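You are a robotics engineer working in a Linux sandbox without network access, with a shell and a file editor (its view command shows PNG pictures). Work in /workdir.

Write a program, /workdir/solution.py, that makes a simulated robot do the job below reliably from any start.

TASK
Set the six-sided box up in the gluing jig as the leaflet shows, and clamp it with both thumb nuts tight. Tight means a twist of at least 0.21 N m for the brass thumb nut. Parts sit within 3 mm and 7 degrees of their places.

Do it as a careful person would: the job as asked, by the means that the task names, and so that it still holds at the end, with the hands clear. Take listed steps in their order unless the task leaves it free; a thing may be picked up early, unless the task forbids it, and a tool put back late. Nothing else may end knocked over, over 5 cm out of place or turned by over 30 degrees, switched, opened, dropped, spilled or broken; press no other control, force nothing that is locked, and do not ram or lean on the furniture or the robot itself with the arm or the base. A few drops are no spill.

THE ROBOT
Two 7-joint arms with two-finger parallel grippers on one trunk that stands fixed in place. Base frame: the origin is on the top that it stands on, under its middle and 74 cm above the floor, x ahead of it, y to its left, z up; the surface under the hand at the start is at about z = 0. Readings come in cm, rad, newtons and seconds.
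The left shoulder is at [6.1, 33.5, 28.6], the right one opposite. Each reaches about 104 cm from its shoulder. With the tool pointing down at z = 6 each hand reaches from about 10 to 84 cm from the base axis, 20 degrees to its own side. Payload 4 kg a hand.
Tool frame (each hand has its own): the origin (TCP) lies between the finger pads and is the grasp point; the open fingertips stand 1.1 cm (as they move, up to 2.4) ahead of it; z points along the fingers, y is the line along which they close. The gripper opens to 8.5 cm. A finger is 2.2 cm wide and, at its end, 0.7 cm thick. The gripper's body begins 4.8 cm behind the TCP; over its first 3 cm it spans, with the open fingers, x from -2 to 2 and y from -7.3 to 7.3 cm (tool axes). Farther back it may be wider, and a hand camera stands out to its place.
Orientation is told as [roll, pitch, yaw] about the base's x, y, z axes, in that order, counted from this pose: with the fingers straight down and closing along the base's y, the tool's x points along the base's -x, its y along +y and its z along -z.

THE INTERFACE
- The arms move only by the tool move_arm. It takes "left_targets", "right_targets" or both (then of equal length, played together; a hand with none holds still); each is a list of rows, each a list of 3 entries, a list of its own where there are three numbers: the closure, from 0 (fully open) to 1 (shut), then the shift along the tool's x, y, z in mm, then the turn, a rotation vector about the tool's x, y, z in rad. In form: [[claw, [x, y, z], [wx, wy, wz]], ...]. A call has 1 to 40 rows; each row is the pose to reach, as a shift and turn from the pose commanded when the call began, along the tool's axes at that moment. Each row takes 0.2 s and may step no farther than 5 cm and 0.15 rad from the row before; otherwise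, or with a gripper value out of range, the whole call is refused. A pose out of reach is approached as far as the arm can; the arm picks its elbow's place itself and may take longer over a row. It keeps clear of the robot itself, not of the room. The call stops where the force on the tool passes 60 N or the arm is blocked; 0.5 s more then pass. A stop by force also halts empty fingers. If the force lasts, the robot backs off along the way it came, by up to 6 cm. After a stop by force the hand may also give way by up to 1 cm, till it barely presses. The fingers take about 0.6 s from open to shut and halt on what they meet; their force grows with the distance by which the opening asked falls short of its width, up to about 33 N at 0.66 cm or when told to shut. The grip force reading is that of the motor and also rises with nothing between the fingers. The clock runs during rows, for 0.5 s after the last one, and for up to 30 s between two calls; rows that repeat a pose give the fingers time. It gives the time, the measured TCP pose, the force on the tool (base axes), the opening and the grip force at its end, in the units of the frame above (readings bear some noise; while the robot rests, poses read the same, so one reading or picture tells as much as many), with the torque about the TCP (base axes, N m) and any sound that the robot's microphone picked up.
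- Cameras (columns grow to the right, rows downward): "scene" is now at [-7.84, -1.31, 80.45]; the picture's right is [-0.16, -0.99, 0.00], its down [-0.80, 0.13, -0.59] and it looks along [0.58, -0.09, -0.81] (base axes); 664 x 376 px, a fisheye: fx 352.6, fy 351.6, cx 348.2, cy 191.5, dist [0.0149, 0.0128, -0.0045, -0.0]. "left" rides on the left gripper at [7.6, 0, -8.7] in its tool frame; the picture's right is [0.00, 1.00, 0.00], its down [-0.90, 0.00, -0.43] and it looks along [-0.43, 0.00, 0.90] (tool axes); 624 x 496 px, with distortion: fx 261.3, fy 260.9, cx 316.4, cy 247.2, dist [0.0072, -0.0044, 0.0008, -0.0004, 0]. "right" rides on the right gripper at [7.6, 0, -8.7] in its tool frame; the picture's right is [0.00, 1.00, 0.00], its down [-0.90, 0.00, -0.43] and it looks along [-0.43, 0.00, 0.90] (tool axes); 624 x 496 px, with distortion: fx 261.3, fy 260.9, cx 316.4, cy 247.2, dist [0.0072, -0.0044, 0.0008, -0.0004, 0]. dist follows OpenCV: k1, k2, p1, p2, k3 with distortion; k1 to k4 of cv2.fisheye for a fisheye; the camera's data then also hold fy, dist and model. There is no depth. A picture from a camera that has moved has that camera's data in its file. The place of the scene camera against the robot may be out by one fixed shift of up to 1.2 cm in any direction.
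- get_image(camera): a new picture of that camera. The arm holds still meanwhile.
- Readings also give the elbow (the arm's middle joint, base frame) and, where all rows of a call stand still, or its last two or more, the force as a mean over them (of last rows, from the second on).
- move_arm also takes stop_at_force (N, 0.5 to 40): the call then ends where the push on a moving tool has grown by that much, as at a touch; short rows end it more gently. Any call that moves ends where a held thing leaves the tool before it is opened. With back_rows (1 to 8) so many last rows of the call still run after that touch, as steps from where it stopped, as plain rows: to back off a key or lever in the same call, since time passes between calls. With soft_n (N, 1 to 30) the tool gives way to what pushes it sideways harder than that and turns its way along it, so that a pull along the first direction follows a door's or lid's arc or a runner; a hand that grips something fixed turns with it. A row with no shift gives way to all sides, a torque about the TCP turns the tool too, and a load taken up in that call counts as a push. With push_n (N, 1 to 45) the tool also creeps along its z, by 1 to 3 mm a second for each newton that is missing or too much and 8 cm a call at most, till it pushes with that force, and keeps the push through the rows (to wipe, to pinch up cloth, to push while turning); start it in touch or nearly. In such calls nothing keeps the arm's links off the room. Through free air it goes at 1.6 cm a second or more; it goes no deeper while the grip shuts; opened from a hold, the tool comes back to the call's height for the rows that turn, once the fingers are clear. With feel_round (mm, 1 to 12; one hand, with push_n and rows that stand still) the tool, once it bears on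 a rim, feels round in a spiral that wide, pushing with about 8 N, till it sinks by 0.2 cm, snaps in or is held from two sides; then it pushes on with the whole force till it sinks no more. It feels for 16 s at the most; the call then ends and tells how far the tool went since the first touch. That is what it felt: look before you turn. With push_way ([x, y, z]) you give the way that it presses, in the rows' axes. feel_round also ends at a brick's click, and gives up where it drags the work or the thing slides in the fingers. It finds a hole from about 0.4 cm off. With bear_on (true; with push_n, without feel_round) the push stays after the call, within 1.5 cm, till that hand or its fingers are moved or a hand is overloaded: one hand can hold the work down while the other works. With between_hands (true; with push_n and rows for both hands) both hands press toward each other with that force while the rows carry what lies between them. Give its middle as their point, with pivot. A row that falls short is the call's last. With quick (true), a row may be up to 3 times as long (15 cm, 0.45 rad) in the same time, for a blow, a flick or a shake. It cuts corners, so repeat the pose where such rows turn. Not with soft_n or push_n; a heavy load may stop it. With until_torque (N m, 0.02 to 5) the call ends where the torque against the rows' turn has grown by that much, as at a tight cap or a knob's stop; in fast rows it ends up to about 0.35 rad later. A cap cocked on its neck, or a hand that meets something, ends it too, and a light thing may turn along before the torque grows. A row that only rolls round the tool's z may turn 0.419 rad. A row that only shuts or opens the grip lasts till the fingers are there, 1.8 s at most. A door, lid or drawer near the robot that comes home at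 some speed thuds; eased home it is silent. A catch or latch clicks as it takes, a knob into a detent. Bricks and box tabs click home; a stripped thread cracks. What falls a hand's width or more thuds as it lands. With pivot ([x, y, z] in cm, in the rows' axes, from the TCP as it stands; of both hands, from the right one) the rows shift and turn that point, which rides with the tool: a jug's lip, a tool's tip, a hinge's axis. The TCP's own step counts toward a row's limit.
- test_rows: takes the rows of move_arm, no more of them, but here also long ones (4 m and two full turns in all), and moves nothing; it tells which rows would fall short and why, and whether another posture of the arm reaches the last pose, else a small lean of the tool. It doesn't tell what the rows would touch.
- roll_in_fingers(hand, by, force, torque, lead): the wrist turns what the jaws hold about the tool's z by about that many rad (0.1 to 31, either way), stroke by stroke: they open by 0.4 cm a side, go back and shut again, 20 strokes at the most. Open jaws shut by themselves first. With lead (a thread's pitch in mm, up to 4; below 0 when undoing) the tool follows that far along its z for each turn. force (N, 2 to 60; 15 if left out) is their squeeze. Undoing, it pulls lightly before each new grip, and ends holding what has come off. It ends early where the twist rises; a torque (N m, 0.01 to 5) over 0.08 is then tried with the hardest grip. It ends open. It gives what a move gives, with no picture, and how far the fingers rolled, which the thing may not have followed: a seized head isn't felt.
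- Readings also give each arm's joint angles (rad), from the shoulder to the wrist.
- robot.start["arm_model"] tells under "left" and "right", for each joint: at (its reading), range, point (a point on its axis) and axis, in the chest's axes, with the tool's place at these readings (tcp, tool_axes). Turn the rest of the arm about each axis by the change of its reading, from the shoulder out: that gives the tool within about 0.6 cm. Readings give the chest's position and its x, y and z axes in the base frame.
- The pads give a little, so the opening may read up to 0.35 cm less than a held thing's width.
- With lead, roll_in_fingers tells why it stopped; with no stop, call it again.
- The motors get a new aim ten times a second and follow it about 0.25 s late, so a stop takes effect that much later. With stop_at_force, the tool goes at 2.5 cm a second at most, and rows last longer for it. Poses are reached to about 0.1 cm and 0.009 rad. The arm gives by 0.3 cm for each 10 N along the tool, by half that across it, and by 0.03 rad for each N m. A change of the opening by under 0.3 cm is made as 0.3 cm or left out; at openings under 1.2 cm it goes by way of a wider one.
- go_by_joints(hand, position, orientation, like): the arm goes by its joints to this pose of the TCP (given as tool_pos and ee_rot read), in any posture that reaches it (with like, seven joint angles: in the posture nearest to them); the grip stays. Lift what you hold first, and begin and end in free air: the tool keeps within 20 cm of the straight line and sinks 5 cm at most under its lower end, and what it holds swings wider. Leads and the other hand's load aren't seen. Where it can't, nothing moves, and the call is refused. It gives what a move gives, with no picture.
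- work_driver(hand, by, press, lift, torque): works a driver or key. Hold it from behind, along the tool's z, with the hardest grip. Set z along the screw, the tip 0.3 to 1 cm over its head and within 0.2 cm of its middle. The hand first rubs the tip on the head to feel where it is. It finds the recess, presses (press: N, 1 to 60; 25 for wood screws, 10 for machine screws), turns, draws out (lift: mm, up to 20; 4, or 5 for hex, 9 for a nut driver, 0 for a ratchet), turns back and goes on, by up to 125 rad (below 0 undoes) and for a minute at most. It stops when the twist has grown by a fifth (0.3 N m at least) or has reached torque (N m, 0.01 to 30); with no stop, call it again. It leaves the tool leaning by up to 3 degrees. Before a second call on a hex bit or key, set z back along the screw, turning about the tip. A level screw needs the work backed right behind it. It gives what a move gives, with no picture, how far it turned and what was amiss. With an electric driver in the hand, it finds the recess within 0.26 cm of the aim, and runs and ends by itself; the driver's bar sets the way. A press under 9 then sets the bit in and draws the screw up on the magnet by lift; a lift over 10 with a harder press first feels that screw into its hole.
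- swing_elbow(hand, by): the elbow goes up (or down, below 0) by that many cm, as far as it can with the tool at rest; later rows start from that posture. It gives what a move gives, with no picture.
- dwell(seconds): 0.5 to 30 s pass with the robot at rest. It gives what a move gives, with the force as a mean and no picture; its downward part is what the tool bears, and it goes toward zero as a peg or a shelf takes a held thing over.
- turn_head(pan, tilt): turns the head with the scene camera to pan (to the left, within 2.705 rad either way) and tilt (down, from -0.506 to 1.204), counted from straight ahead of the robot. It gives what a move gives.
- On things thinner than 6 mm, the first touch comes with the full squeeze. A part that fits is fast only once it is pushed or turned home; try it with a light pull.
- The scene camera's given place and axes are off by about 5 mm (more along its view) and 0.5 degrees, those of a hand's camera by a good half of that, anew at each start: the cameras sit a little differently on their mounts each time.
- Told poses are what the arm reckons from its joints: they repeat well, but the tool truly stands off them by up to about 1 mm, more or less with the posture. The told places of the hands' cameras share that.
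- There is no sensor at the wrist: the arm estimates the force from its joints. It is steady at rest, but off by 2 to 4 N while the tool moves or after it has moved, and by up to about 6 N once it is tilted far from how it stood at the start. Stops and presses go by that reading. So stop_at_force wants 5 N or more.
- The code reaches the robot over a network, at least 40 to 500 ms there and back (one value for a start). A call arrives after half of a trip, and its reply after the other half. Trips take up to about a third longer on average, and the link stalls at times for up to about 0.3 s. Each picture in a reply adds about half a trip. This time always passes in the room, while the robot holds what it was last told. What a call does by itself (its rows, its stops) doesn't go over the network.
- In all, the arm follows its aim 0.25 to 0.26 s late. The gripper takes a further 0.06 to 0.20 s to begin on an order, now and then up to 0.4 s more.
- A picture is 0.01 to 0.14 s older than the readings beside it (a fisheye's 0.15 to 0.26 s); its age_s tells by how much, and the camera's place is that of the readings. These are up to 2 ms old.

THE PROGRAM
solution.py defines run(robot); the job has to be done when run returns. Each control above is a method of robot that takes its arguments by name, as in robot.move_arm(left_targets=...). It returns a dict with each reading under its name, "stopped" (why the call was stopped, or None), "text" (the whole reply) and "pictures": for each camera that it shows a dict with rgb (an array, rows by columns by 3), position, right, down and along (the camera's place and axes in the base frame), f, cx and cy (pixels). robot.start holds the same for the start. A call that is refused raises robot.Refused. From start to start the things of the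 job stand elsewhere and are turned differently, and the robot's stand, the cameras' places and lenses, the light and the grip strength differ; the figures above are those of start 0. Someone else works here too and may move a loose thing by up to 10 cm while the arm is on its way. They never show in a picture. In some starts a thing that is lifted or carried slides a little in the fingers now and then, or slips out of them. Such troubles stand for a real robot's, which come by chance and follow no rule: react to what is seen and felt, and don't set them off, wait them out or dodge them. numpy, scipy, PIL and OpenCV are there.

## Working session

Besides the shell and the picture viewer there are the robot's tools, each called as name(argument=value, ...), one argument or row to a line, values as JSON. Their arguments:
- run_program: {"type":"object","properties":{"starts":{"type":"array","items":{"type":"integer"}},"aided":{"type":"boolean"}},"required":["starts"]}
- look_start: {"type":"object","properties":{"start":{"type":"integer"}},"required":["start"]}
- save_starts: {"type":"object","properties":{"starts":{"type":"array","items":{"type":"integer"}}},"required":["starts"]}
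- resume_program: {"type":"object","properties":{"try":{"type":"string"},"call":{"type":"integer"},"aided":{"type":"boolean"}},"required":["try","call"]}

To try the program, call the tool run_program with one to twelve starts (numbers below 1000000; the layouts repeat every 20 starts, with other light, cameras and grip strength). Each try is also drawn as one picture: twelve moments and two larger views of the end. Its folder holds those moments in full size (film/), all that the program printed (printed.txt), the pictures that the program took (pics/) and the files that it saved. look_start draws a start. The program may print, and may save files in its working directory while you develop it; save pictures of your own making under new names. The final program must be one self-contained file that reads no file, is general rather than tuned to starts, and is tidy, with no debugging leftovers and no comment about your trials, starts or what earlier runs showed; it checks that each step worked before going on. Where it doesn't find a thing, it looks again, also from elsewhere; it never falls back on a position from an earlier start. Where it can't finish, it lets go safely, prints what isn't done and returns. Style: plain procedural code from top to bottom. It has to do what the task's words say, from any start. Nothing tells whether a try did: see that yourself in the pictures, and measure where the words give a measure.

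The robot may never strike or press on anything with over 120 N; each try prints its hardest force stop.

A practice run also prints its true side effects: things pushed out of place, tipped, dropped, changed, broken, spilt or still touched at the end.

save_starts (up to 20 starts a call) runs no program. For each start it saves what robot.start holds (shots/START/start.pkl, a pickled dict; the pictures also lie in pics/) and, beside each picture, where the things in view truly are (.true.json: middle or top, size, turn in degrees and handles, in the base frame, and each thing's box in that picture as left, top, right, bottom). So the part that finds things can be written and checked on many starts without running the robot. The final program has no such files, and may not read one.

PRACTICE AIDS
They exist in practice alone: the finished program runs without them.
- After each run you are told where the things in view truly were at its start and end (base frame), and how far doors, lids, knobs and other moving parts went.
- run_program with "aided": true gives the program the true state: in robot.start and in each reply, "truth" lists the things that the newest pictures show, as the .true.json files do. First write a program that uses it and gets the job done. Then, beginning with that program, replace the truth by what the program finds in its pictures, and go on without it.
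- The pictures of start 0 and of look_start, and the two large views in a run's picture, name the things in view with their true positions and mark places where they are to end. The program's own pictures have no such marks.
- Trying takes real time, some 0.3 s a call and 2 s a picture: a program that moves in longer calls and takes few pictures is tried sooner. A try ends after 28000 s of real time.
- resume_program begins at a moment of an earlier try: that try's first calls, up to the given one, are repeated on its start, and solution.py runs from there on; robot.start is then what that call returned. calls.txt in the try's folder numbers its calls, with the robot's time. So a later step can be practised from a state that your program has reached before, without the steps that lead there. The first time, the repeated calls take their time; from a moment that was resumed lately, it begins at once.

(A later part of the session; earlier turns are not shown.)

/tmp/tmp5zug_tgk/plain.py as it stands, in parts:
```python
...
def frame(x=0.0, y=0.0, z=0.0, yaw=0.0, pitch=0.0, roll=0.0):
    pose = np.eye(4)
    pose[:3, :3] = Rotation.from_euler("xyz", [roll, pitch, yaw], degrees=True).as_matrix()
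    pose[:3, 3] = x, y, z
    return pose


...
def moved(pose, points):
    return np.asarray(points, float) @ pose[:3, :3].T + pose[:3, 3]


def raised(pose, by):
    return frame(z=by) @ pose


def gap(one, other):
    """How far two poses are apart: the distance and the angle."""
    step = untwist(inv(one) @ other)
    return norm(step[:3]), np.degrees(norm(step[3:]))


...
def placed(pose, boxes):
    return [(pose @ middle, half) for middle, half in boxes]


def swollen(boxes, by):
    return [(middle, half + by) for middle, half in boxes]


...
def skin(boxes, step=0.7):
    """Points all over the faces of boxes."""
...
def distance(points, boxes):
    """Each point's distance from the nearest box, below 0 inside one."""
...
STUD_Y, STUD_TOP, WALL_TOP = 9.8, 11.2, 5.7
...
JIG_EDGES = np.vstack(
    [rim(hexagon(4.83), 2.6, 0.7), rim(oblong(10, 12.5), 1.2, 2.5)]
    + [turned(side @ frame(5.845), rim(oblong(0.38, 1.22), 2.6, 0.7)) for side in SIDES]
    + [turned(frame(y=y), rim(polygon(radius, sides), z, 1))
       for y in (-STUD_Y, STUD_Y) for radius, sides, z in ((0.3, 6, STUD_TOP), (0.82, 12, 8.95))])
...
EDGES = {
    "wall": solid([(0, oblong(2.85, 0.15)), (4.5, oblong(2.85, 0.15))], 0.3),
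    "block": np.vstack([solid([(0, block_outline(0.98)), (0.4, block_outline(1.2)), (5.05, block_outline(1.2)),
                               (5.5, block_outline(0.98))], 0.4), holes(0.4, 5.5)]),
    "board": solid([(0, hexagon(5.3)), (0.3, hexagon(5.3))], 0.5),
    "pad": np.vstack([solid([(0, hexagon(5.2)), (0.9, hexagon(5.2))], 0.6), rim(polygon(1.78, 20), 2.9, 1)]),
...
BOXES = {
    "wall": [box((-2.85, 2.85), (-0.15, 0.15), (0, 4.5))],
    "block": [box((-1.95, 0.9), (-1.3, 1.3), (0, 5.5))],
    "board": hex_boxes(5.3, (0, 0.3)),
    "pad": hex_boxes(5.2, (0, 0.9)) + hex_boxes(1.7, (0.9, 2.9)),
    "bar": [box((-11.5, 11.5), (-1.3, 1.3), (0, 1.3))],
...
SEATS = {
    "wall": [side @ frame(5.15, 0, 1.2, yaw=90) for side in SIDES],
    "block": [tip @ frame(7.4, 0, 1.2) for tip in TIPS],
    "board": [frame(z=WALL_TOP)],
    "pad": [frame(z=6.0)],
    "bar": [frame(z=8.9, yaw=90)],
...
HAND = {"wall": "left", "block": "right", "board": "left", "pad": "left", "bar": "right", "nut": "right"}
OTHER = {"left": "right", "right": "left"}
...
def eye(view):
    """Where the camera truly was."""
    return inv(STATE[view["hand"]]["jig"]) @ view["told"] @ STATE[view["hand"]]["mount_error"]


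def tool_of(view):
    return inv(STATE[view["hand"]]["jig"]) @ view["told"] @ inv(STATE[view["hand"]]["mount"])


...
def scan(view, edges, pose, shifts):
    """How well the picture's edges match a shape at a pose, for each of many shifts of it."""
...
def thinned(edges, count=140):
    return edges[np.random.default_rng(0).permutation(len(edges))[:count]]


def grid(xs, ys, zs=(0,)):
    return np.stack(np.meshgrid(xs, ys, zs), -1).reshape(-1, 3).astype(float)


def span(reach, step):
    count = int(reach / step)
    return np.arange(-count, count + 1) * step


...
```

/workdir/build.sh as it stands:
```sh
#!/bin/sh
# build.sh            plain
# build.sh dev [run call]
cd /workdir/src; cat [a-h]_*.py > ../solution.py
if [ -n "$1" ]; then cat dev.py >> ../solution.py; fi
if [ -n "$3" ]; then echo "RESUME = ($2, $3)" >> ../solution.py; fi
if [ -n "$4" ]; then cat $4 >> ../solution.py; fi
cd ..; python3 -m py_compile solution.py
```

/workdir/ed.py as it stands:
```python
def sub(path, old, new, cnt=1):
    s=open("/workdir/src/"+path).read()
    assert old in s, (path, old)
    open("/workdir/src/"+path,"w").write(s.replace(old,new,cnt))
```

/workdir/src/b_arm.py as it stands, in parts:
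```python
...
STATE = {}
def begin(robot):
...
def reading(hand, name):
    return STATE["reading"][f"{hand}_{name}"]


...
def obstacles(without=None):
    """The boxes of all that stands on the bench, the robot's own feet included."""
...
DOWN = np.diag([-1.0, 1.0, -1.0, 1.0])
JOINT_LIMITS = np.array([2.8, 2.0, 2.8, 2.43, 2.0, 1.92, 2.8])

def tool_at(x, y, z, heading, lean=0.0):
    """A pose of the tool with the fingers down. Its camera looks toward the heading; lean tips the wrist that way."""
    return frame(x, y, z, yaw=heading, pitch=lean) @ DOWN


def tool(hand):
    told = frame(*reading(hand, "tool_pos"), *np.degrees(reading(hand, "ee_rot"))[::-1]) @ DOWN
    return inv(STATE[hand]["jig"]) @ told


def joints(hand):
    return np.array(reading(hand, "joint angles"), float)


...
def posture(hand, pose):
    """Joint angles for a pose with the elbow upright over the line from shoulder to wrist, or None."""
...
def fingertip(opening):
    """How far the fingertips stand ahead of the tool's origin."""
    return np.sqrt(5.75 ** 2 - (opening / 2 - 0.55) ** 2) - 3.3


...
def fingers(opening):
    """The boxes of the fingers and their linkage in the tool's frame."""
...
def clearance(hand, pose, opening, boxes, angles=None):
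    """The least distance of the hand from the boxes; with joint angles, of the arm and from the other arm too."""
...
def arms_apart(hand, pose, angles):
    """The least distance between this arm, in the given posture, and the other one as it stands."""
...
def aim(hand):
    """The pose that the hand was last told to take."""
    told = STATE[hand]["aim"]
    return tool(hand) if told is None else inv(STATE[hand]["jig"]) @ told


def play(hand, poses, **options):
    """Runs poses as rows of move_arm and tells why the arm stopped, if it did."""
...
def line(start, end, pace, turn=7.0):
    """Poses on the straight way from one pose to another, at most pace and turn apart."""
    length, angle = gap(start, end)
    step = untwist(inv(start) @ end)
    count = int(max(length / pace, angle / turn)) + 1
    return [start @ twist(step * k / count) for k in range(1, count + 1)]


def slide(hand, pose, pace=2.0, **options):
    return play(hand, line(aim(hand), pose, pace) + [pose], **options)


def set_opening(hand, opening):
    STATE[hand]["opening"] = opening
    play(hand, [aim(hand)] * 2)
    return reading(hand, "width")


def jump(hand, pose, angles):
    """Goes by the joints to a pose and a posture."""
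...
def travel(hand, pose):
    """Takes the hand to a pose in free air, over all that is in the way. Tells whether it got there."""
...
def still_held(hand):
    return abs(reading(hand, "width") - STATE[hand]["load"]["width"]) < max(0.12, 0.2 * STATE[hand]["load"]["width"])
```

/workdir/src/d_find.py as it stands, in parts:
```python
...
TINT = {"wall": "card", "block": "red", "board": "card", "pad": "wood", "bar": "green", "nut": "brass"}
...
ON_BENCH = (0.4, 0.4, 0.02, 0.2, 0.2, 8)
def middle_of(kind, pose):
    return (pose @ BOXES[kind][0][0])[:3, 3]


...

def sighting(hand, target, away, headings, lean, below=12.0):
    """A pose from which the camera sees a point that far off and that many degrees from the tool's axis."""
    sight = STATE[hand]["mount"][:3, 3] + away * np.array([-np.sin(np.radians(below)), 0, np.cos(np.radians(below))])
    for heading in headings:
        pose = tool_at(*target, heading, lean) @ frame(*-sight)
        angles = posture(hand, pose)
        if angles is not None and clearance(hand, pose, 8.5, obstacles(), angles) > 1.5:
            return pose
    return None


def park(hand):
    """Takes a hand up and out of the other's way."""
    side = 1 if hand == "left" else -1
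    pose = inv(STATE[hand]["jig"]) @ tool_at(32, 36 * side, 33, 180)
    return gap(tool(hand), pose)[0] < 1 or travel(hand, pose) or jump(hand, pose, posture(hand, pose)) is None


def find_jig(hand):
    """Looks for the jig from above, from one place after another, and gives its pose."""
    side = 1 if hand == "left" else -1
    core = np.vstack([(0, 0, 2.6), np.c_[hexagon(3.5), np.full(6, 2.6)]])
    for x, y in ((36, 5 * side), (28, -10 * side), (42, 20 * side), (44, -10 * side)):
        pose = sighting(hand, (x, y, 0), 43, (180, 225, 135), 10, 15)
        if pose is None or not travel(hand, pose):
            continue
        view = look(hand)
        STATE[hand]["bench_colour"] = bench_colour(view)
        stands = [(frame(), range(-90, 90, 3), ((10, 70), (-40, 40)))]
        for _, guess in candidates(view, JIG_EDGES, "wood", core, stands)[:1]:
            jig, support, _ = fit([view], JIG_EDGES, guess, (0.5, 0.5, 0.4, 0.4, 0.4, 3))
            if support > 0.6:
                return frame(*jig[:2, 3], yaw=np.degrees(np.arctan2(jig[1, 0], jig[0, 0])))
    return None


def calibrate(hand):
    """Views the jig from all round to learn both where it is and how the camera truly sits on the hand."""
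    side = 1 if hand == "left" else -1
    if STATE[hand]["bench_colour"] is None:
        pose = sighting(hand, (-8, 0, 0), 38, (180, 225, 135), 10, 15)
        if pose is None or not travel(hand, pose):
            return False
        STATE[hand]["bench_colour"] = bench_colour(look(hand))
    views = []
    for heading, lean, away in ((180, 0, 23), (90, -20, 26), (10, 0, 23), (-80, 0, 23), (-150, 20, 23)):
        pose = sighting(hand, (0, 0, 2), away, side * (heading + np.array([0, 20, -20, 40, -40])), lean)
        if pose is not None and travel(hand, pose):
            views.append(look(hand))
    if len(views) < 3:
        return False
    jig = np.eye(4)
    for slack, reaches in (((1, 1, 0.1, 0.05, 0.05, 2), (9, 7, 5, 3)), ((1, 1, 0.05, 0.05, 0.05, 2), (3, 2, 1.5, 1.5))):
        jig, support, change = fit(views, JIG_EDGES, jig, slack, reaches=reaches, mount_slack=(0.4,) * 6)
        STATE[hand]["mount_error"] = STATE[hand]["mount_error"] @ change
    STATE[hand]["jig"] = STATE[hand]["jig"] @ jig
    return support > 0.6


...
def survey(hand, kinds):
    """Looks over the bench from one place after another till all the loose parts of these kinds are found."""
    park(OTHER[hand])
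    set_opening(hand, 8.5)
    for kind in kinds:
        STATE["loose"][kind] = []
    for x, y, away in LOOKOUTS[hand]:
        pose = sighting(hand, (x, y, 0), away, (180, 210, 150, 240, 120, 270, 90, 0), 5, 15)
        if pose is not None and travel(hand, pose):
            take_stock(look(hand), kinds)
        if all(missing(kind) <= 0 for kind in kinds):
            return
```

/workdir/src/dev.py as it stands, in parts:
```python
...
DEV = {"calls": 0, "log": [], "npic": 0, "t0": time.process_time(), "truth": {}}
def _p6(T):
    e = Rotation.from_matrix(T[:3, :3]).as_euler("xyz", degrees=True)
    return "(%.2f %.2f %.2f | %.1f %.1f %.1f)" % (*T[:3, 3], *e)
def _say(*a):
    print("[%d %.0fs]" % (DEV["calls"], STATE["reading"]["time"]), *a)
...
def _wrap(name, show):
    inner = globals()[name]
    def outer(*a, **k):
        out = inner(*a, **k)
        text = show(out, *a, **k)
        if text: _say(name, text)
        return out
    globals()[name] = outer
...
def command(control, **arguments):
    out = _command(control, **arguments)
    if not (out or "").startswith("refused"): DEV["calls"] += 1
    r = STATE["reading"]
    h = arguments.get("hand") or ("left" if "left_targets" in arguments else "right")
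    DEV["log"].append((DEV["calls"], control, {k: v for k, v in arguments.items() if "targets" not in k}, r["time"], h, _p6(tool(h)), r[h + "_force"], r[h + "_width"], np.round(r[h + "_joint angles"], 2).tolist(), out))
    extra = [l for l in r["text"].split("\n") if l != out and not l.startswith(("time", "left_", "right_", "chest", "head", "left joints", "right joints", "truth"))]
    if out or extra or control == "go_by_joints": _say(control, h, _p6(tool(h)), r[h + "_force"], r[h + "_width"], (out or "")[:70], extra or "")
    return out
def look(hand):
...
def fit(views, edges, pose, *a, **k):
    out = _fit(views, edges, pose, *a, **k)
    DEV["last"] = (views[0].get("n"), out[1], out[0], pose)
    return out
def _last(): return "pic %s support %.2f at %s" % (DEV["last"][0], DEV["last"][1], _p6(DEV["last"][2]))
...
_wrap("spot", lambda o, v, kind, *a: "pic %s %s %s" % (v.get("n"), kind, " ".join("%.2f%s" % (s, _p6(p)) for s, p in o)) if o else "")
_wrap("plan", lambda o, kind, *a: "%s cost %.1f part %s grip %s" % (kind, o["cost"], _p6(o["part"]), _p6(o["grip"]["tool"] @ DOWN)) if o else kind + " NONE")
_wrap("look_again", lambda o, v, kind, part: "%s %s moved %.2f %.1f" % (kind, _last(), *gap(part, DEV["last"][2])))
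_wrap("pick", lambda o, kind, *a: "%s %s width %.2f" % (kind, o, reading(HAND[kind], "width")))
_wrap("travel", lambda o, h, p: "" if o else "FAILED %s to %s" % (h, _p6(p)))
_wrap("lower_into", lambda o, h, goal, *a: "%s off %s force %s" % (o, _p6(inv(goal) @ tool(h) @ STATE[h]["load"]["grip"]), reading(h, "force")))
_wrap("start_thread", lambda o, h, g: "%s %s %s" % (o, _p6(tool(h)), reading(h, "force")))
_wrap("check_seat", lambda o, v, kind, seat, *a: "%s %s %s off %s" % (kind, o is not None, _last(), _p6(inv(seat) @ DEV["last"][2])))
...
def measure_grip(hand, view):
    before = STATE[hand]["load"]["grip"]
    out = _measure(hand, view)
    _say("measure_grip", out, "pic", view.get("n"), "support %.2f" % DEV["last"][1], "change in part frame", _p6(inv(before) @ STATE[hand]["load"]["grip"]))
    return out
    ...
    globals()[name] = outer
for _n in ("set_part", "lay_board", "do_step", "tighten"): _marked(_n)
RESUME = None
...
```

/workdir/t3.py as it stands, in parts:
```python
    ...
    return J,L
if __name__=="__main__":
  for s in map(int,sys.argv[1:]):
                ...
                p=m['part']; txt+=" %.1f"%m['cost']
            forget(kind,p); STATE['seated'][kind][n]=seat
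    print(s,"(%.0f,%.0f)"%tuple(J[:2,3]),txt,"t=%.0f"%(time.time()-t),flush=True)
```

```bash
cd /workdir; cp -r src src_v1; cat > src/e_move.py <<'E'


# ---------------------------------------------------------------- choosing a grip

def grip_at(point, heading, lean, depth, width, cost=0.0):
    """A way to hold a part: the tool's pose in the part's frame, with the point that deep between the fingertips."""
    return {"tool": tool_at(*point, heading, lean) @ frame(z=depth - fingertip(width)), "width": width,
            "cost": cost + abs(lean) / 20}


def low_grip(x, heading, lean, width, foot, cost=0.0):
    """A grip whose lowest finger corner stands at a given height."""
    return grip_at((x, 0, foot + 1.1 * abs(np.sin(np.radians(lean)))), heading, lean, 0, width, cost)


LEANS = (0, 10, -10, 20, -20, 30, -30, 40, -40, 48, -48)
# The grips with which a part can be set in the jig.
GRIPS = {
    "wall": [grip_at((x, 0, 3.7), heading, lean, 0.8, 0.3, abs(x) / 3)
             for x in (0, -1.4, 1.4) for heading in (0, 180) for lean in LEANS[:7]],
    "block": [grip_at((-0.45, 0, 4.5), heading, lean, 0.9, 2.6) for heading in (0, 180) for lean in LEANS[:9]],
    "board": [dict(one, tool=frame(0, 0, 0.15, roll=-90) @ one["tool"])
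              for one in (grip_at((0, 0, 4.5), heading, lean, 1.0, 0.3, abs(lean) / 5)
                          for heading in (0, 180) for lean in LEANS[:5])],
    "pad": [low_grip(0, heading, lean, 3.55, 1.2) for heading in range(0, 360, 30) for lean in LEANS[:5]],
    "bar": [low_grip(x, heading, lean, 2.6, 0.25, abs(x) / 1.5)
            for x in (0, -1.5, 1.5, -3, 3) for heading in (0, 180) for lean in LEANS[:7]],
    "nut": [low_grip(0, heading, 0, 2.95, 0.35) for heading in range(0, 360, 30)],
}
# Further grips, good enough to move a part to another place on the bench.
SHIFTING_GRIPS = {
    "block": [grip_at((-0.5, 0, 4.3), heading, lean, 1.2, width, cost) for lean in LEANS
              for heading, width, cost in ((0, 2.6, 0), (180, 2.6, 0), (90, 2.8, 0.5), (270, 2.8, 0.5))],
    "pad": [low_grip(0, heading, lean, 3.55, 1.2) for heading in range(0, 360, 30) for lean in LEANS[:9]],
    "bar": [low_grip(x, heading, lean, 2.6, 0.25, abs(x) / 1.5)
            for x in (0, -2.5, 2.5, -5, 5) for heading in (0, 180) for lean in LEANS],
    "nut": [low_grip(0, heading, lean, 2.95, 0.3) for heading in range(0, 360, 30) for lean in LEANS],
}
SYMMETRIES = {
    "wall": [frame(), frame(yaw=180)],
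    "block": [frame()],
    "board": [frame(yaw=yaw) @ side for yaw in range(0, 360, 60) for side in (frame(), frame(z=0.3, roll=180))],
    "pad": [frame(yaw=yaw) for yaw in range(0, 360, 60)],
    "bar": [frame(), frame(yaw=180)],
    "nut": [frame(), frame(yaw=180)],
}
SPARE = 1.4         # how much wider than a part the fingers open around it
HOVER = 7.0         # how high over its grip the hand takes its last look


def reach_cost(hand, pose, width, boxes):
    """What speaks against coming straight down to a pose, or None where it can't be done."""
    if pose[2, 2] > -0.55:
        return None
    low = posture(hand, pose)
    high = None if low is None else posture(hand, raised(pose, HOVER))
    if high is None or np.abs(low - high).max() > 0.7:
        return None
    least = min(clearance(hand, raised(pose, lift), width + SPARE, boxes, low if lift == 0 else None)
                for lift in (0, 1.5, 3, 5, HOVER))
    if least < 0.1 or arms_apart(hand, pose, low) < 1:
        return None
    return 6 * max(0, 0.9 - least) + 3 * max(0, abs(low[6]) - 2.3) + 0.05 * abs(low[6] - joints(hand)[6])


def plan(hand, parts, goals, grips):
    """The best part to take, the grip to take it with and the goal to bring it to, or None."""
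    best, arrivals = None, {}
    for grip in sorted(grips, key=lambda one: one["cost"]):
        if best and grip["cost"] > best["cost"]:
            break
        for part in parts:
            pose = part @ grip["tool"]
            cost = None if abs(pose[2, 1]) > 0.3 else reach_cost(hand, pose, grip["width"], obstacles(without=part))
            if cost is None:
                continue
            for number, goal in enumerate(goals):
                key = id(grip), number
                if key not in arrivals:
                    arrivals[key] = reach_cost(hand, goal @ grip["tool"], grip["width"], obstacles())
                if arrivals[key] is not None and (best is None or grip["cost"] + cost + arrivals[key] < best["cost"]):
                    best = {"cost": grip["cost"] + cost + arrivals[key], "part": part, "grip": grip, "goal": goal}
    return best


def free_places(kind):
    """Yields, place by place, the poses in which a part could stand free on the bench within easy reach."""
    hand, boxes = HAND[kind], obstacles()
    shoulder = moved(inv(STATE[hand]["jig"]), STATE["chest"] + STATE["model"][hand]["point"][1])
    places = grid(np.arange(-20, 25, 4), np.arange(-52, 40, 4))
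    ease = np.abs(norm(places[:, :2] - shoulder[:2], axis=1) - 42) + 0.3 * np.abs(places[:, 1] - shoulder[1])
    for place in places[np.argsort(ease)]:
        poses = [frame(*place, yaw=yaw) for yaw in range(0, 360, 30)]
        poses = [pose for pose in poses if distance(skin(placed(pose, BOXES[kind]), 1.5), boxes).min() > 2.5]
        if poses:
            yield poses


def plan_shift(kind, goals):
    """A way to move a part to a place from which it can be brought to one of the goals, or None."""
    for poses in itertools.islice(free_places(kind), 6):
        handy = [pose for pose in poses if plan(HAND[kind], [pose], goals, GRIPS[kind])]
        for hand in (HAND[kind], OTHER[HAND[kind]]):
            move = plan(hand, STATE["loose"][kind], handy, SHIFTING_GRIPS[kind])
            if move:
                return dict(move, hand=hand)
    return None


# ---------------------------------------------------------------- picking up and setting down

def forget(kind, part):
    STATE["loose"][kind] = [one for one in STATE["loose"][kind] if one is not part]


def look_again(views, kind, part):
    """The pose of a loose part in close pictures, or None if it is no longer about there."""
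    shifts, guesses = grid(span(0.6, 0.1), span(0.6, 0.1)), []
    for turn in (0, -4, 4):
        guess = frame(*part[:3, 3], yaw=turn) @ frame(*-part[:3, 3]) @ part
        scores = sum(scan(view, thinned(EDGES[kind]), guess, shifts) for view in views)
        guesses.append(frame(*shifts[scores.argmax()]) @ guess)
    pose, support, _ = max((fit(views, EDGES[kind], guess, ON_BENCH, obstacles(without=part), TINT[kind])
                            for guess in [part] + guesses), key=lambda one: one[1])
    return pose if support > 0.5 else None


def pick(hand, kind, part, grip):
    """Looks at a part from close by, grips it and lifts it. Tells whether it is in the hand."""
    above, views = raised(part @ grip["tool"], HOVER), []
    set_opening(hand, 8.5)
    if grip["width"] < 1:
        facing = np.degrees(np.arctan2(above[1, 1], above[0, 1]))
        pose = sighting(hand, middle_of(kind, part), 21, (facing, facing + 180), (10, 0, 20, -25, -40), 20)
        if pose is not None and travel(hand, pose):
            views.append(look(hand))
    arrived = travel(hand, above)
    if arrived:
        views.append(look(hand))
    found = look_again(views, kind, part) if arrived else None
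    forget(kind, part)
    if found is None:
        return False
    pose = found @ grip["tool"]
    set_opening(hand, grip["width"] + SPARE)
    if slide(hand, raised(pose, HOVER - 2)) or slide(hand, pose, 0.5, stop_at_force=10):
        slide(hand, raised(pose, HOVER))
        return False
    set_opening(hand, 0)
    offset = (inv(pose) @ tool(hand))[:3, 3] * [1, 0, 1]
    STATE[hand]["load"] = {"kind": kind, "width": grip["width"], "grip": frame(*-offset) @ inv(grip["tool"])}
    if not still_held(hand):
        let_go(hand)
        return False
    slide(hand, raised(pose, 2), 0.7)
    slide(hand, raised(pose, HOVER))
    return still_held(hand)


def find_in_fingers(hand, view):
    """The held part's pose as a picture shows it, where it may have slid in the fingers, or None."""
    load, own = STATE[hand]["load"], view["hand"] == hand
    edges, tint, at = EDGES[load["kind"]], TINT[load["kind"]], tool_of(view) if own else tool(hand)
    pivot, expected = at @ frame(z=1.5), at @ load["grip"]
    if own and load["width"] < 1:
        pose, support, _ = fit([view], edges, expected, (0.1, 0.05, 0.03, 0, 0.3, 0), (), tint, pivot)
        return pose if support > 0.5 else None
    slack = 0.3, 0.05, 0.3, 0, 3, 6 if load["kind"] == "pad" else 0
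    cover = [] if own else placed(at, swollen(fingers(0.3), 0.15))
    pose, support, _ = fit([view], edges, expected, slack, cover, tint, pivot)
    if support < 0.8:
        shifts, guesses = grid(span(1.2, 0.1), [0], span(1.6, 0.1)) @ at[:3, :3].T, []
        for tilt in span(24, 2):
            tilted = pivot @ frame(pitch=tilt) @ inv(pivot) @ expected
            scores = scan(view, thinned(edges), tilted, shifts)
            guesses.append((scores.max(), frame(*shifts[scores.argmax()]) @ tilted))
        for _, guess in sorted(guesses, key=lambda one: -one[0])[:3]:
            other, better, _ = fit([view], edges, guess, slack, cover, tint, pivot)
            if better > support + 0.04:
                pose, support = other, better
    return pose if support > 0.5 else None


def measure_grip(hand, view):
    """Takes over the grip that a picture shows. The other hand's picture counts only for a plain slide."""
    load, pose = STATE[hand]["load"], find_in_fingers(hand, view)
    if pose is None:
        return False
    if view["hand"] == hand:
        load["grip"] = inv(tool_of(view)) @ pose
        return True
    grip = inv(tool(hand)) @ pose
    grip[1, 3] = load["grip"][1, 3]
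    off = gap(grip, load["grip"])
    if off[0] > 0.3 or off[1] > 2:
        load["grip"] = grip
    return True


def jig_in(view):
    """Where a close picture shows the jig, which takes up the arm's small errors in this posture."""
    load = STATE[view["hand"]]["load"]
    cover = obstacles() + placed(tool_of(view) @ load["grip"], BOXES[load["kind"]])
    pose, support, _ = fit([view], JIG_EDGES, np.eye(4), (0.1, 0.1, 0, 0, 0, 0.2), cover, reaches=(3, 2, 1.5))
    return pose if support > 0.5 else np.eye(4)


def holding(hand, part):
    """The tool's pose that brings the held part to a pose."""
    return part @ inv(STATE[hand]["load"]["grip"])


def short_of(hand, goal):
    """How far the held part stands above its goal."""
    return tool(hand)[2, 3] - holding(hand, goal)[2, 3]


def let_go(hand, rise=HOVER):
    load, STATE[hand]["load"] = STATE[hand]["load"], None
    set_opening(hand, load["width"] + SPARE)
    slide(hand, raised(aim(hand), rise))


def set_down(hand, goal):
    """Carries the held part to a free place, lowers it till it touches and lets go. Tells whether that worked."""
    kind = STATE[hand]["load"]["kind"]
    if not travel(hand, holding(hand, raised(goal, 4))):
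        return False
    measure_grip(hand, look(hand))
    slide(hand, holding(hand, raised(goal, 1.5)), 0.5, stop_at_force=10)
    slide(hand, holding(hand, raised(goal, -0.3)), 0.15, stop_at_force=7)
    if not still_held(hand):
        return False
    let_go(hand)
    STATE["loose"][kind].append(goal)
    return True


def feel_for_seat(hand, goal, breadth):
    """Presses the held part lightly on what stopped it and rubs it round till it sinks. Tells whether it did."""
    centre = aim(hand)
    slide(hand, raised(centre, -0.2), 0.1)
    level = tool(hand)[2, 3]
    pressed = raised(centre, min(-0.2, level - 0.22 - centre[2, 3]))
    for half_turn in range(9):
        turns = np.linspace(half_turn, half_turn + 1, 5 + half_turn)[1:] - 0.5
        reach = 0.06 + 0.04 * turns
        offsets = np.c_[reach * np.sin(np.pi * turns), breadth * reach * np.cos(np.pi * turns)] @ goal[:2, :2].T
        if play(hand, [frame(*offset) @ pressed for offset in offsets]):
            return False
        if tool(hand)[2, 3] < level - 0.12:
            slide(hand, frame(*(tool(hand) - aim(hand))[:2, 3]) @ aim(hand))
            return True
    slide(hand, centre)
    return False


def lower_into(hand, goal, outward, entry):
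    """Brings the held part down beside its seat, in to the entry and then home. Tells whether it felt home."""
    thin = STATE[hand]["load"]["width"] < 1
    above = holding(hand, raised(goal, entry + 0.3))
    beside = frame(*outward) @ above
    if slide(hand, raised(beside, 1.2), 1.0, stop_at_force=10) or \
            play(hand, line(aim(hand), beside, 0.4) + line(beside, above, 0.15), stop_at_force=10):
        return False
    for _ in range(4):
        here, depth = aim(hand), aim(hand)[2, 3] - holding(hand, goal)[2, 3] + 0.12
        first = raised(here, -min(depth, 0.55))
        play(hand, line(here, first, 0.08) + line(first, raised(here, -depth), 0.16), stop_at_force=7 if thin else 10)
        if not still_held(hand):
            return False
        if short_of(hand, goal) < 0.22:
            return True
        if short_of(hand, goal) < entry - 0.5 and seen_home(hand, goal):
            return True
        if not feel_for_seat(hand, goal, 0.5 if thin else 1):
            return False
    return False


def seen_home(hand, goal):
    """Whether the hand's camera shows the held part down in its seat rather than anywhere above it."""
    view, kind = look(hand), STATE[hand]["load"]["kind"]
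    shifts = grid(span(0.1, 0.1), span(0.1, 0.1), np.arange(-0.2, 2.5, 0.1))
    cover = obstacles()
    fits = [fit([view], EDGES[kind], raised(goal, lift), (0.1, 0.1, 0.1, 1, 1, 1), cover, TINT[kind], reaches=(2, 1.5))
            for lift in np.arange(0, 2.2, 0.3)]
    return max(fits, key=lambda one: one[1])[0][2, 3] < goal[2, 3] + 0.3
E
cat > src/f_job.py <<'E'


# ---------------------------------------------------------------- the leaflet's steps

# How far above its seat a part begins to enter it.
ENTRY = {"wall": 1.4, "block": 3.4, "pad": 0.7, "bar": 2.3, "nut": 0.3}
LEAD, THREAD_START, TIGHT = 0.125, 0.8, 0.35
BOARD_SIDE, BOARD_SLOPE = 30, 52


def watch(hand):
    """Sets a hand where its camera sees, from the side, what the other holds over the jig."""
    side = 1 if hand == "right" else -1
    pose = sighting(hand, (0, 0, 15), 32, side * np.array([90, 100, 110]), (-30,), 38)
    if gap(tool(hand), pose)[0] > 1:
        park(OTHER[hand])
        set_opening(hand, 8.5)
        return travel(hand, pose)
    return True


def check_seat(view, kind, seat, within=0.27):
    """The part's pose if the picture shows it in its seat, else None."""
    slack = (0.2, 0.2, within * 0.55, 2, 2, 0 if kind == "nut" else 4)
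    pose, support, _ = fit([view], EDGES[kind], seat, slack, obstacles(without=seat), TINT[kind])
    off = norm(middle_of(kind, pose) - middle_of(kind, seat)), gap(pose, seat)[1]
    return pose if support > 0.5 and off[0] < within and off[1] < 6 else None


def fetch(kind, goals):
    """Gets a loose part into the hand with a grip that suits one of the goals. Gives that goal, or None."""
    hand = HAND[kind]
    move = plan(hand, STATE["loose"][kind], goals, GRIPS[kind])
    if move is None and kind in SHIFTING_GRIPS:
        move = plan_shift(kind, goals)
        if move is None or not park(OTHER[move["hand"]]):
            return None
        if not pick(move["hand"], kind, move["part"], move["grip"]) or not set_down(move["hand"], move["goal"]):
            return None
        park(OTHER[hand])
        move = plan(hand, STATE["loose"][kind], goals, GRIPS[kind])
    return move["goal"] if move and pick(hand, kind, move["part"], move["grip"]) else None


def insert(hand, goal):
    """Measures the grip over the seat and lowers the held part in, several times if need be. Tells whether it is in."""
    kind = STATE[hand]["load"]["kind"]
    in_ring = kind in ("wall", "block")
    outward = 0.45 * goal[:3, 3] * [1, 1, 0] / norm(goal[:2, 3]) if in_ring else np.zeros(3)
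    for _ in range(4):
        if not travel(hand, holding(hand, frame(*outward) @ raised(goal, HOVER if in_ring else 5))):
            return False
        if kind == "wall":
            measure_grip(hand, look(OTHER[hand]))
        view = look(hand)
        measure_grip(hand, view)
        there = jig_in(view) @ goal
        if lower_into(hand, there, outward, ENTRY[kind]) and (
                start_thread(hand) if kind == "nut" else seen_home(hand, there)):
            return True
        slide(hand, raised(aim(hand), ENTRY[kind] + 2 - short_of(hand, goal)), 0.7)
        if not still_held(hand):
            return False
    return False


def set_part(kind, number):
    """One try at bringing a loose part to a seat. Tells whether it sits there."""
    hand, seat = HAND[kind], SEATS[kind][number]
    goal = fetch(kind, [seat @ turn for turn in SYMMETRIES[kind]])
    if goal is None or not insert(hand, goal):
        return False
    let_go(hand)
    set_opening(hand, 8.5)
    found = check_seat(look(hand), kind, goal)
    if found is not None:
        STATE["seated"][kind][number] = found
    return found is not None


def with_wrist_at(hand, poses, angle):
    """Of several poses of the tool, the one that the last joint takes nearest to an angle."""
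    postures = [posture(hand, pose) for pose in poses]
    return int(np.argmin([99 if angles is None else abs(angles[6] - angle) for angles in postures]))


def start_thread(hand):
    """Turns the held nut onto its thread under a light push. Tells whether it then stands a light pull."""
    start = aim(hand) @ STATE[hand]["load"]["grip"]
    turns = np.linspace(0, min(4.5, joints(hand)[6] + 2.4), 36)[1:]
    play(hand, [holding(hand, raised(start, -LEAD * turn / (2 * np.pi)) @ frame(yaw=-np.degrees(turn)))
                for turn in turns])
    here, level = aim(hand), tool(hand)[2, 3]
    play(hand, line(here, raised(here, 0.9), 0.08), stop_at_force=7)
    if tool(hand)[2, 3] > level + 0.45:
        return False
    slide(hand, raised(here, 0.1), 0.2)
    return True


def set_nut(number):
    """One try at starting a loose nut on its stud. Tells whether it is on the thread."""
    hand, seat = HAND["nut"], raised(SEATS["nut"][number], THREAD_START)
    if fetch("nut", [seat @ turn for turn in SYMMETRIES["nut"]]) is None:
        return False
    goals = [seat @ frame(yaw=yaw) for yaw in range(0, 360, 30)]
    if not insert(hand, goals[with_wrist_at(hand, [holding(hand, goal) for goal in goals], 2)]):
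        return False
    let_go(hand, 4)
    STATE["seated"]["nut"][number] = seat
    return True


def tighten(number):
    """Rolls a nut down its stud till the twist has risen twice running. Tells whether it is then tight on the bar."""
    hand, seat, grip = HAND["nut"], SEATS["nut"][number], GRIPS["nut"][0]
    poses = [seat @ frame(yaw=yaw) @ grip["tool"] for yaw in range(0, 360, 30)]
    pose, rises = poses[with_wrist_at(hand, poses, 1.2)], 0
    for _ in range(8):
        if not travel(hand, raised(pose, 5)):
            return False
        set_opening(hand, 8.5)
        found = check_seat(look(hand), "nut", STATE["seated"]["nut"][number], 0.6)
        if found is None:
            return False
        STATE["seated"]["nut"][number] = frame(*seat[:2, 3], found[2, 3])
        height = found[2, 3] - seat[2, 3]
        if rises >= 2:
            return height < 0.3
        set_opening(hand, grip["width"] + SPARE)
        if slide(hand, frame(*(found - seat)[:2, 3], max(height, 0.05)) @ pose, 0.5, stop_at_force=10):
            return False
        while rises < 2 and "twist" in (
                command("roll_in_fingers", hand=hand, by=14, force=15, torque=TIGHT, lead=10 * LEAD) or ""):
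            rises += 1
        STATE[hand].update(aim=None, astray=True)
        set_opening(hand, grip["width"] + SPARE)
        slide(hand, raised(aim(hand), 4))
    return False


def board_leaning(slope, foot):
    """The board's pose as it leans at a slope on the far wall, with its foot that far from the jig's middle."""
    return frame(yaw=BOARD_SIDE) @ frame(-foot, 0, WALL_TOP, pitch=-slope) @ frame(5.3, yaw=90)


def lay_board():
    """Stands the board on the far wall and lowers it like a lid on the lower finger."""
    hand, start = HAND["board"], board_leaning(BOARD_SLOPE, 5.05)
    goal = fetch("board", [start @ turn for turn in SYMMETRIES["board"]])
    if goal is None:
        return False
    for _ in range(3):
        if not travel(hand, holding(hand, raised(goal, 5))):
            return False
        measure_grip(hand, look(OTHER[hand]))
        slide(hand, holding(hand, raised(goal, 1.5)), 0.5, stop_at_force=10)
        slide(hand, holding(hand, raised(goal, 0.03)), 0.2, stop_at_force=7)
        if short_of(hand, goal) < 0.3:
            break
    else:
        return False
    STATE[hand]["load"], opening = None, 2.4
    set_opening(hand, opening)
    side, pose = frame(yaw=BOARD_SIDE), aim(hand)
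    lower = -np.sign(pose[2, 1])
    poses = []
    for share in np.linspace(0, 1, 36)[1:]:
        slope = np.radians(np.interp(share, [0, 1], [BOARD_SLOPE - 6, 4.5]))
        edge = moved(side, (10.6 * np.cos(slope) - np.interp(share, [0, 1], [5.1, 5.33]), 0, WALL_TOP + 10.6 * np.sin(slope)))
        rest = np.array([0, lower * opening / 2, fingertip(opening) - np.interp(share, [0, 1], [1.7, 0.3])])
        poses.append(frame(*edge - moved(pose, rest)) @ pose)
    play(hand, line(pose, poses[0], 0.3) + poses, stop_at_force=10)
    slide(hand, frame(*moved(side, (1.5, 0, 0))) @ aim(hand), 0.2)
    slide(hand, raised(aim(hand), HOVER))
    set_opening(hand, 8.5)
    travel(hand, sighting(hand, (0, 0, 6), 20, (120, 150, 180, 90)))
    found = check_seat(look(hand), "board", SEATS["board"][0])
    if found is not None:
        STATE["seated"]["board"][0] = found
    return found is not None


def set_up():
    """Finds the jig and calibrates both cameras on it. Tells whether that worked."""
    for hand in OTHER:
        pose = tool_at(32, 36 if hand == "left" else -36, 33, 180)
        jump(hand, pose, posture(hand, pose))
    jig = find_jig("left")
    if jig is None:
        return False
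    for hand in OTHER:
        STATE[hand]["jig"] = jig
    STATE["jig_known"] = True
    return calibrate("left") and park("left") and calibrate("right")


def do_step(kind):
    hand = HAND[kind]
    kinds = [one for one in SEATS if HAND[one] == hand and len(STATE["seated"][one]) < len(SEATS[one])]
    for number in range(len(SEATS[kind])):
        for attempt in range(3):
            if number in STATE["seated"][kind]:
                break
            if attempt or not STATE["loose"][kind]:
                survey(hand, kinds)
            if kind in ("wall", "board"):
                watch(OTHER[hand])
            else:
                park(OTHER[hand])
            if not (lay_board() if kind == "board" else set_nut(number) if kind == "nut" else set_part(kind, number)):
                if any(STATE[one]["load"] for one in OTHER):
                    look("left")
                    look("right")
                    return False
        if number not in STATE["seated"][kind] or (kind == "nut" and not tighten(number)):
            return False
    return True


def run(robot):
    begin(robot)
    if not set_up():
        print("Not done: the jig was not found.")
        return
    for kind in SEATS:
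        if not do_step(kind):
            print("Not done:", kind)
            return
    tighten(0)
    park("right")
E
cat > x.py <<'E'
from ed import sub
sub("b_arm.py","""    return abs(reading(hand, "width") - STATE[hand]["load"]["width"]) < max(0.12, 0.2 * STATE[hand]["load"]["width"])""",
"""    return reading(hand, "width") > 0.12 and abs(reading(hand, "width") - STATE[hand]["load"]["width"]) < 0.3""")
sub("b_arm.py","2.8, 2.43,","2.8, 2.46,")
sub("b_arm.py","""def set_opening(hand, opening):
    STATE[hand]["opening"] = opening
    play(hand, [aim(hand)] * 2)
    return reading(hand, "width")
""","""def set_opening(hand, opening):
    STATE[hand]["opening"] = opening
    if abs(reading(hand, "width") - opening) > 0.1:
        play(hand, [aim(hand)] * 2)
""")
sub("d_find.py","headings, lean, below=12.0","headings, leans=(0,), below=12.0")
sub("d_find.py","    for heading in headings:\n","    for lean, heading in itertools.product(leans, headings):\n")
sub("d_find.py","(180, 225, 135), 10, 15)","(180, 225, 135), (10,), 15)",2)
sub("d_find.py","-20, 40, -40])), lean)","-20, 40, -40])), (lean,))")
sub("d_find.py","270, 90, 0), 5, 15)","270, 90, 0), (5,), 15)")
sub("e_move.py","""    shifts = grid(span(0.1, 0.1), span(0.1, 0.1), np.arange(-0.2, 2.5, 0.1))
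""","")
sub("dev.py",'''_wrap("plan", lambda o, kind, *a: "%s cost %.1f part %s grip %s" % (kind, o["cost"], _p6(o["part"]), _p6(o["grip"]["tool"] @ DOWN)) if o else kind + " NONE")''',
'''_wrap("plan_shift", lambda o, kind, *a: "%s %s cost %.1f goal %s" % (kind, o["hand"], o["cost"], _p6(o["goal"])) if o else kind + " NONE")
_wrap("seen_home", lambda o, h, g: "%s pic %d short %.2f" % (o, DEV["npic"], short_of(h, g)))
_wrap("insert", lambda o, h, g: "%s" % o)
_wrap("set_down", lambda o, h, g: "%s" % o)
_wrap("tighten", lambda o, n: "%s" % o)''')
sub("dev.py",'''_wrap("look_again", lambda o, v, kind, part: "%s %s moved %.2f %.1f" % (kind, _last(), *gap(part, DEV["last"][2])))''',
'''_wrap("look_again", lambda o, v, kind, part: "%s %s -> %s moved %.2f %.1f" % (kind, _last(), _p6(o), *gap(part, o)) if o is not None else "NONE " + _last())''')
sub("dev.py",'''_wrap("pick", lambda o, kind, *a: "%s %s width %.2f" % (kind, o, reading(HAND[kind], "width")))''',
'''_wrap("pick", lambda o, h, kind, part, grip: "%s %s %s width %.2f part %s grip %s" % (h, kind, o, reading(h, "width"), _p6(part), _p6(grip["tool"] @ DOWN)))''')
sub("dev.py",'lambda o, h, g: "%s %s %s" % (o, _p6(tool(h))','lambda o, h: "%s %s %s" % (o, _p6(tool(h))')
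sub("dev.py",'("set_part", ','("set_part", "set_nut", ')
sub("dev.py",'''    _say("measure_grip", out,''','''    _say("measure_grip", view["hand"], out,''')
sub("dev.py",'''    if out or extra or control == "go_by_joints":''','''    if out or extra:''')
E
python3 x.py; ./build.sh dev
python3 - <<'E'
s=open('t3.py').read()
a=s.index("            m=plan("); b=s.index("            forget(kind,p)")
s=s[:a]+'''            h=HAND[kind]; goals=[st@u for u in SYMMETRIES[kind]]
            stand(OTHER[h], kind in("wall","board"))
            m=plan(h,STATE['loose'][kind],goals,GRIPS[kind])
            if m is None:
                m=plan_shift(kind,goals) if kind in SHIFTING_GRIPS else None
                p=m['part'] if m else STATE['loose'][kind][0]; txt+=" %s(%.0f,%.0f,%.0f)"%("S%s%.1f"%(m['hand'][0],m['cost']) if m else "XXX",*(J@p)[:2,3],np.degrees(np.arctan2(p[1,0],p[0,0])))
            else:
                p=m['part']; txt+=" %.1f"%m['cost']
'''+s[b:]
s=s.replace('if __name__','''def put(h,pose):
    told=STATE[h]['jig']@pose; r=STATE['reading']=dict(STATE['reading'])
    r[h+'_tool_pos']=told[:3,3]; r[h+'_ee_rot']=Rotation.from_matrix((told@DOWN)[:3,:3]).as_euler('xyz'); r[h+'_joint angles']=posture(h,pose); STATE[h]['aim']=None
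def stand(h,watching):
    side=1 if h=='left' else -1
    put(h,sighting(h,(0,0,15),32,-side*np.array([90,100,110]),(-30,),38) if watching else inv(STATE[h]['jig'])@tool_at(32,36*side,33,180))
    put(OTHER[h],inv(STATE[h]['jig'])@tool_at(32,-36*side,33,180))
if __name__''')
open('t3.py','w').write(s)
E
python3 t3.py 0 1 2 3 4 5 6 7 8 9 > /tmp/a.txt & python3 t3.py 10 11 12 13 14 15 16 17 18 19 > /tmp/b.txt; wait; cat /tmp/a.txt /tmp/b.txt
```

```text
0 (37,-6)  wall: 0.0 3.2 0.1 0.1 3.2 0.1 block: 0.9 3.4 3.4 0.9 3.3 4.7 board: 0.1 pad: 0.0 bar: 2.1 nut: 0.1 ? t=25
1 (32,-6)  wall: 0.0 3.1 0.1 0.1 3.2 0.1 block: 0.8 3.4 3.4 0.9 Sr0.5(26,-24,76) Sr1.0(25,-38,-3) board: 0.1 pad: 0.0 bar: 2.1 nut: 0.0 ? t=22
2 (37,-1)  wall: 0.1 3.1 0.1 0.1 3.2 0.1 block: 0.9 4.0 3.4 0.9 3.3 Sr1.0(27,-39,-85) board: 0.1 pad: 0.0 bar: 2.0 nut: 0.0 ? t=26
3 (37,-1)  wall: 0.1 3.1 0.1 0.1 3.2 0.1 block: 0.9 3.7 3.4 0.9 3.3 3.5 board: 0.1 pad: 0.0 bar: 2.0 nut: 0.1 ? t=16
4 (32,9)  wall: 0.1 4.3 0.1 0.1 3.1 0.1 block: 0.9 3.5 3.4 0.9 3.3 3.5 board: 0.1 pad: 0.0 bar: 2.0 nut: 0.1 ? t=14
5 (37,9)  wall: 0.1 4.3 0.1 0.1 3.2 0.1 block: 0.9 3.4 3.4 0.9 3.3 4.7 board: 0.1 pad: 0.0 bar: 2.1 nut: Sr1.5(12,-20,-53) ? t=23
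6 (37,4)  wall: 0.1 4.3 0.1 0.1 3.2 0.1 block: 0.9 3.4 3.4 0.9 3.6 Sr2.0(15,-30,-25) board: 0.1 pad: 0.0 bar: 2.0 nut: 0.1 ? t=22
7 (27,-11)  wall: 0.0 4.3 0.1 0.0 3.2 0.1 block: 0.9 5.7 3.5 Sr5.5(7,-12,-105) ? ? board: 2.5 pad: 0.0 bar: 2.0 nut: ? ? t=12
8 (37,4)  wall: 0.1 4.3 0.1 0.1 3.2 0.1 block: 0.9 3.5 3.4 0.9 3.3 Sr1.0(25,-28,72) board: 0.1 pad: 0.0 bar: 2.1 nut: 0.0 ? t=19
9 (32,9)  wall: 0.1 4.3 0.1 0.1 3.1 0.1 block: 0.9 3.4 3.4 0.9 3.3 3.4 board: 0.1 pad: 0.0 bar: 2.0 nut: Sr0.5(26,-36,19) ? t=18
10 (37,-1)  wall: 0.1 3.1 0.1 0.1 3.2 0.1 block: 0.9 4.0 3.4 2.0 3.5 Sr2.0(16,-36,45) board: 0.1 pad: 0.0 bar: 2.1 nut: Sr1.5(18,-25,125) ? t=34
11 (37,9)  wall: 0.1 4.3 0.1 0.1 3.2 0.1 block: 0.9 3.4 3.4 0.9 4.7 Sr2.0(22,-36,-50) board: 0.1 pad: 0.0 bar: 2.0 nut: Sr0.5(31,-36,31) ? t=32
12 (37,-1)  wall: 0.1 3.1 0.1 0.1 3.2 0.1 block: 0.9 4.0 3.4 0.9 4.7 Sr0.5(29,-42,-40) board: 0.1 pad: 0.0 bar: 2.0 nut: Sr0.5(29,-33,132) ? t=28
13 (37,-1)  wall: 0.1 3.1 0.1 0.1 3.2 0.1 block: 0.9 3.4 3.4 0.9 Sr0.5(22,-48,-21) Sr0.6(65,-31,-174) board: 0.1 pad: 0.0 bar: 2.0 nut: 0.1 ? t=21
14 (37,-6)  wall: 0.0 3.2 0.1 0.1 3.2 0.1 block: 0.9 3.4 3.4 1.1 Sr2.0(22,-27,49) Sr2.5(13,-39,-145) board: 0.1 pad: 0.0 bar: 2.1 nut: 0.1 ? t=17
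15 (32,4)  wall: 0.1 4.2 0.1 0.1 3.2 0.1 block: 0.9 3.4 3.4 0.9 3.3 3.4 board: 0.1 pad: 0.0 bar: 2.0 nut: Sr2.0(6,-23,177) ? t=20
16 (27,-1)  wall: 0.0 4.2 0.1 0.1 3.2 0.1 block: 0.9 5.3 3.4 0.9 Sr0.0(43,-31,-140) Sr0.5(12,-2,41) board: XXX(23,32,-90) pad: 0.0 bar: 3.0 nut: Sr2.0(14,-30,131) ? t=24
17 (37,-1)  wall: 0.1 3.1 0.1 0.1 3.2 0.1 block: 0.9 4.0 Sr0.5(27,-21,29) 2.0 Sr2.0(11,-21,147) Sr2.0(15,-34,-175) board: 0.1 pad: 0.0 bar: 2.0 nut: 0.1 ? t=26
18 (37,-1)  wall: 0.1 3.1 0.1 0.1 3.2 0.1 block: 0.8 4.0 3.4 0.9 3.3 3.4 board: 0.1 pad: 0.0 bar: Sl7.1(58,-23,20) nut: Sr1.0(20,-19,-70) ? t=24
19 (37,-11)  wall: 0.0 3.2 0.1 0.0 3.2 0.1 block: 0.8 3.4 3.4 0.9 7.5 Sr0.0(34,-37,-19) board: 0.1 pad: 0.0 bar: 2.0 nut: 2.3 ? t=18
```

```bash
cd /workdir; python3 -c "
from PIL import Image
import glob
ims=[Image.open(glob.glob('shots/%d/pics/*%s.png'%(s,c))[0]).convert('RGB') for s,c in ((18,'right'),(18,'scene'),(13,'right'),(19,'scene'))]
W=Image.new('RGB',(1330,1000))
for k,i in enumerate(ims): W.paste(i,(k%2*630,k//2*500))
W.save('v/a.png')"
```

```text
(no output)
```

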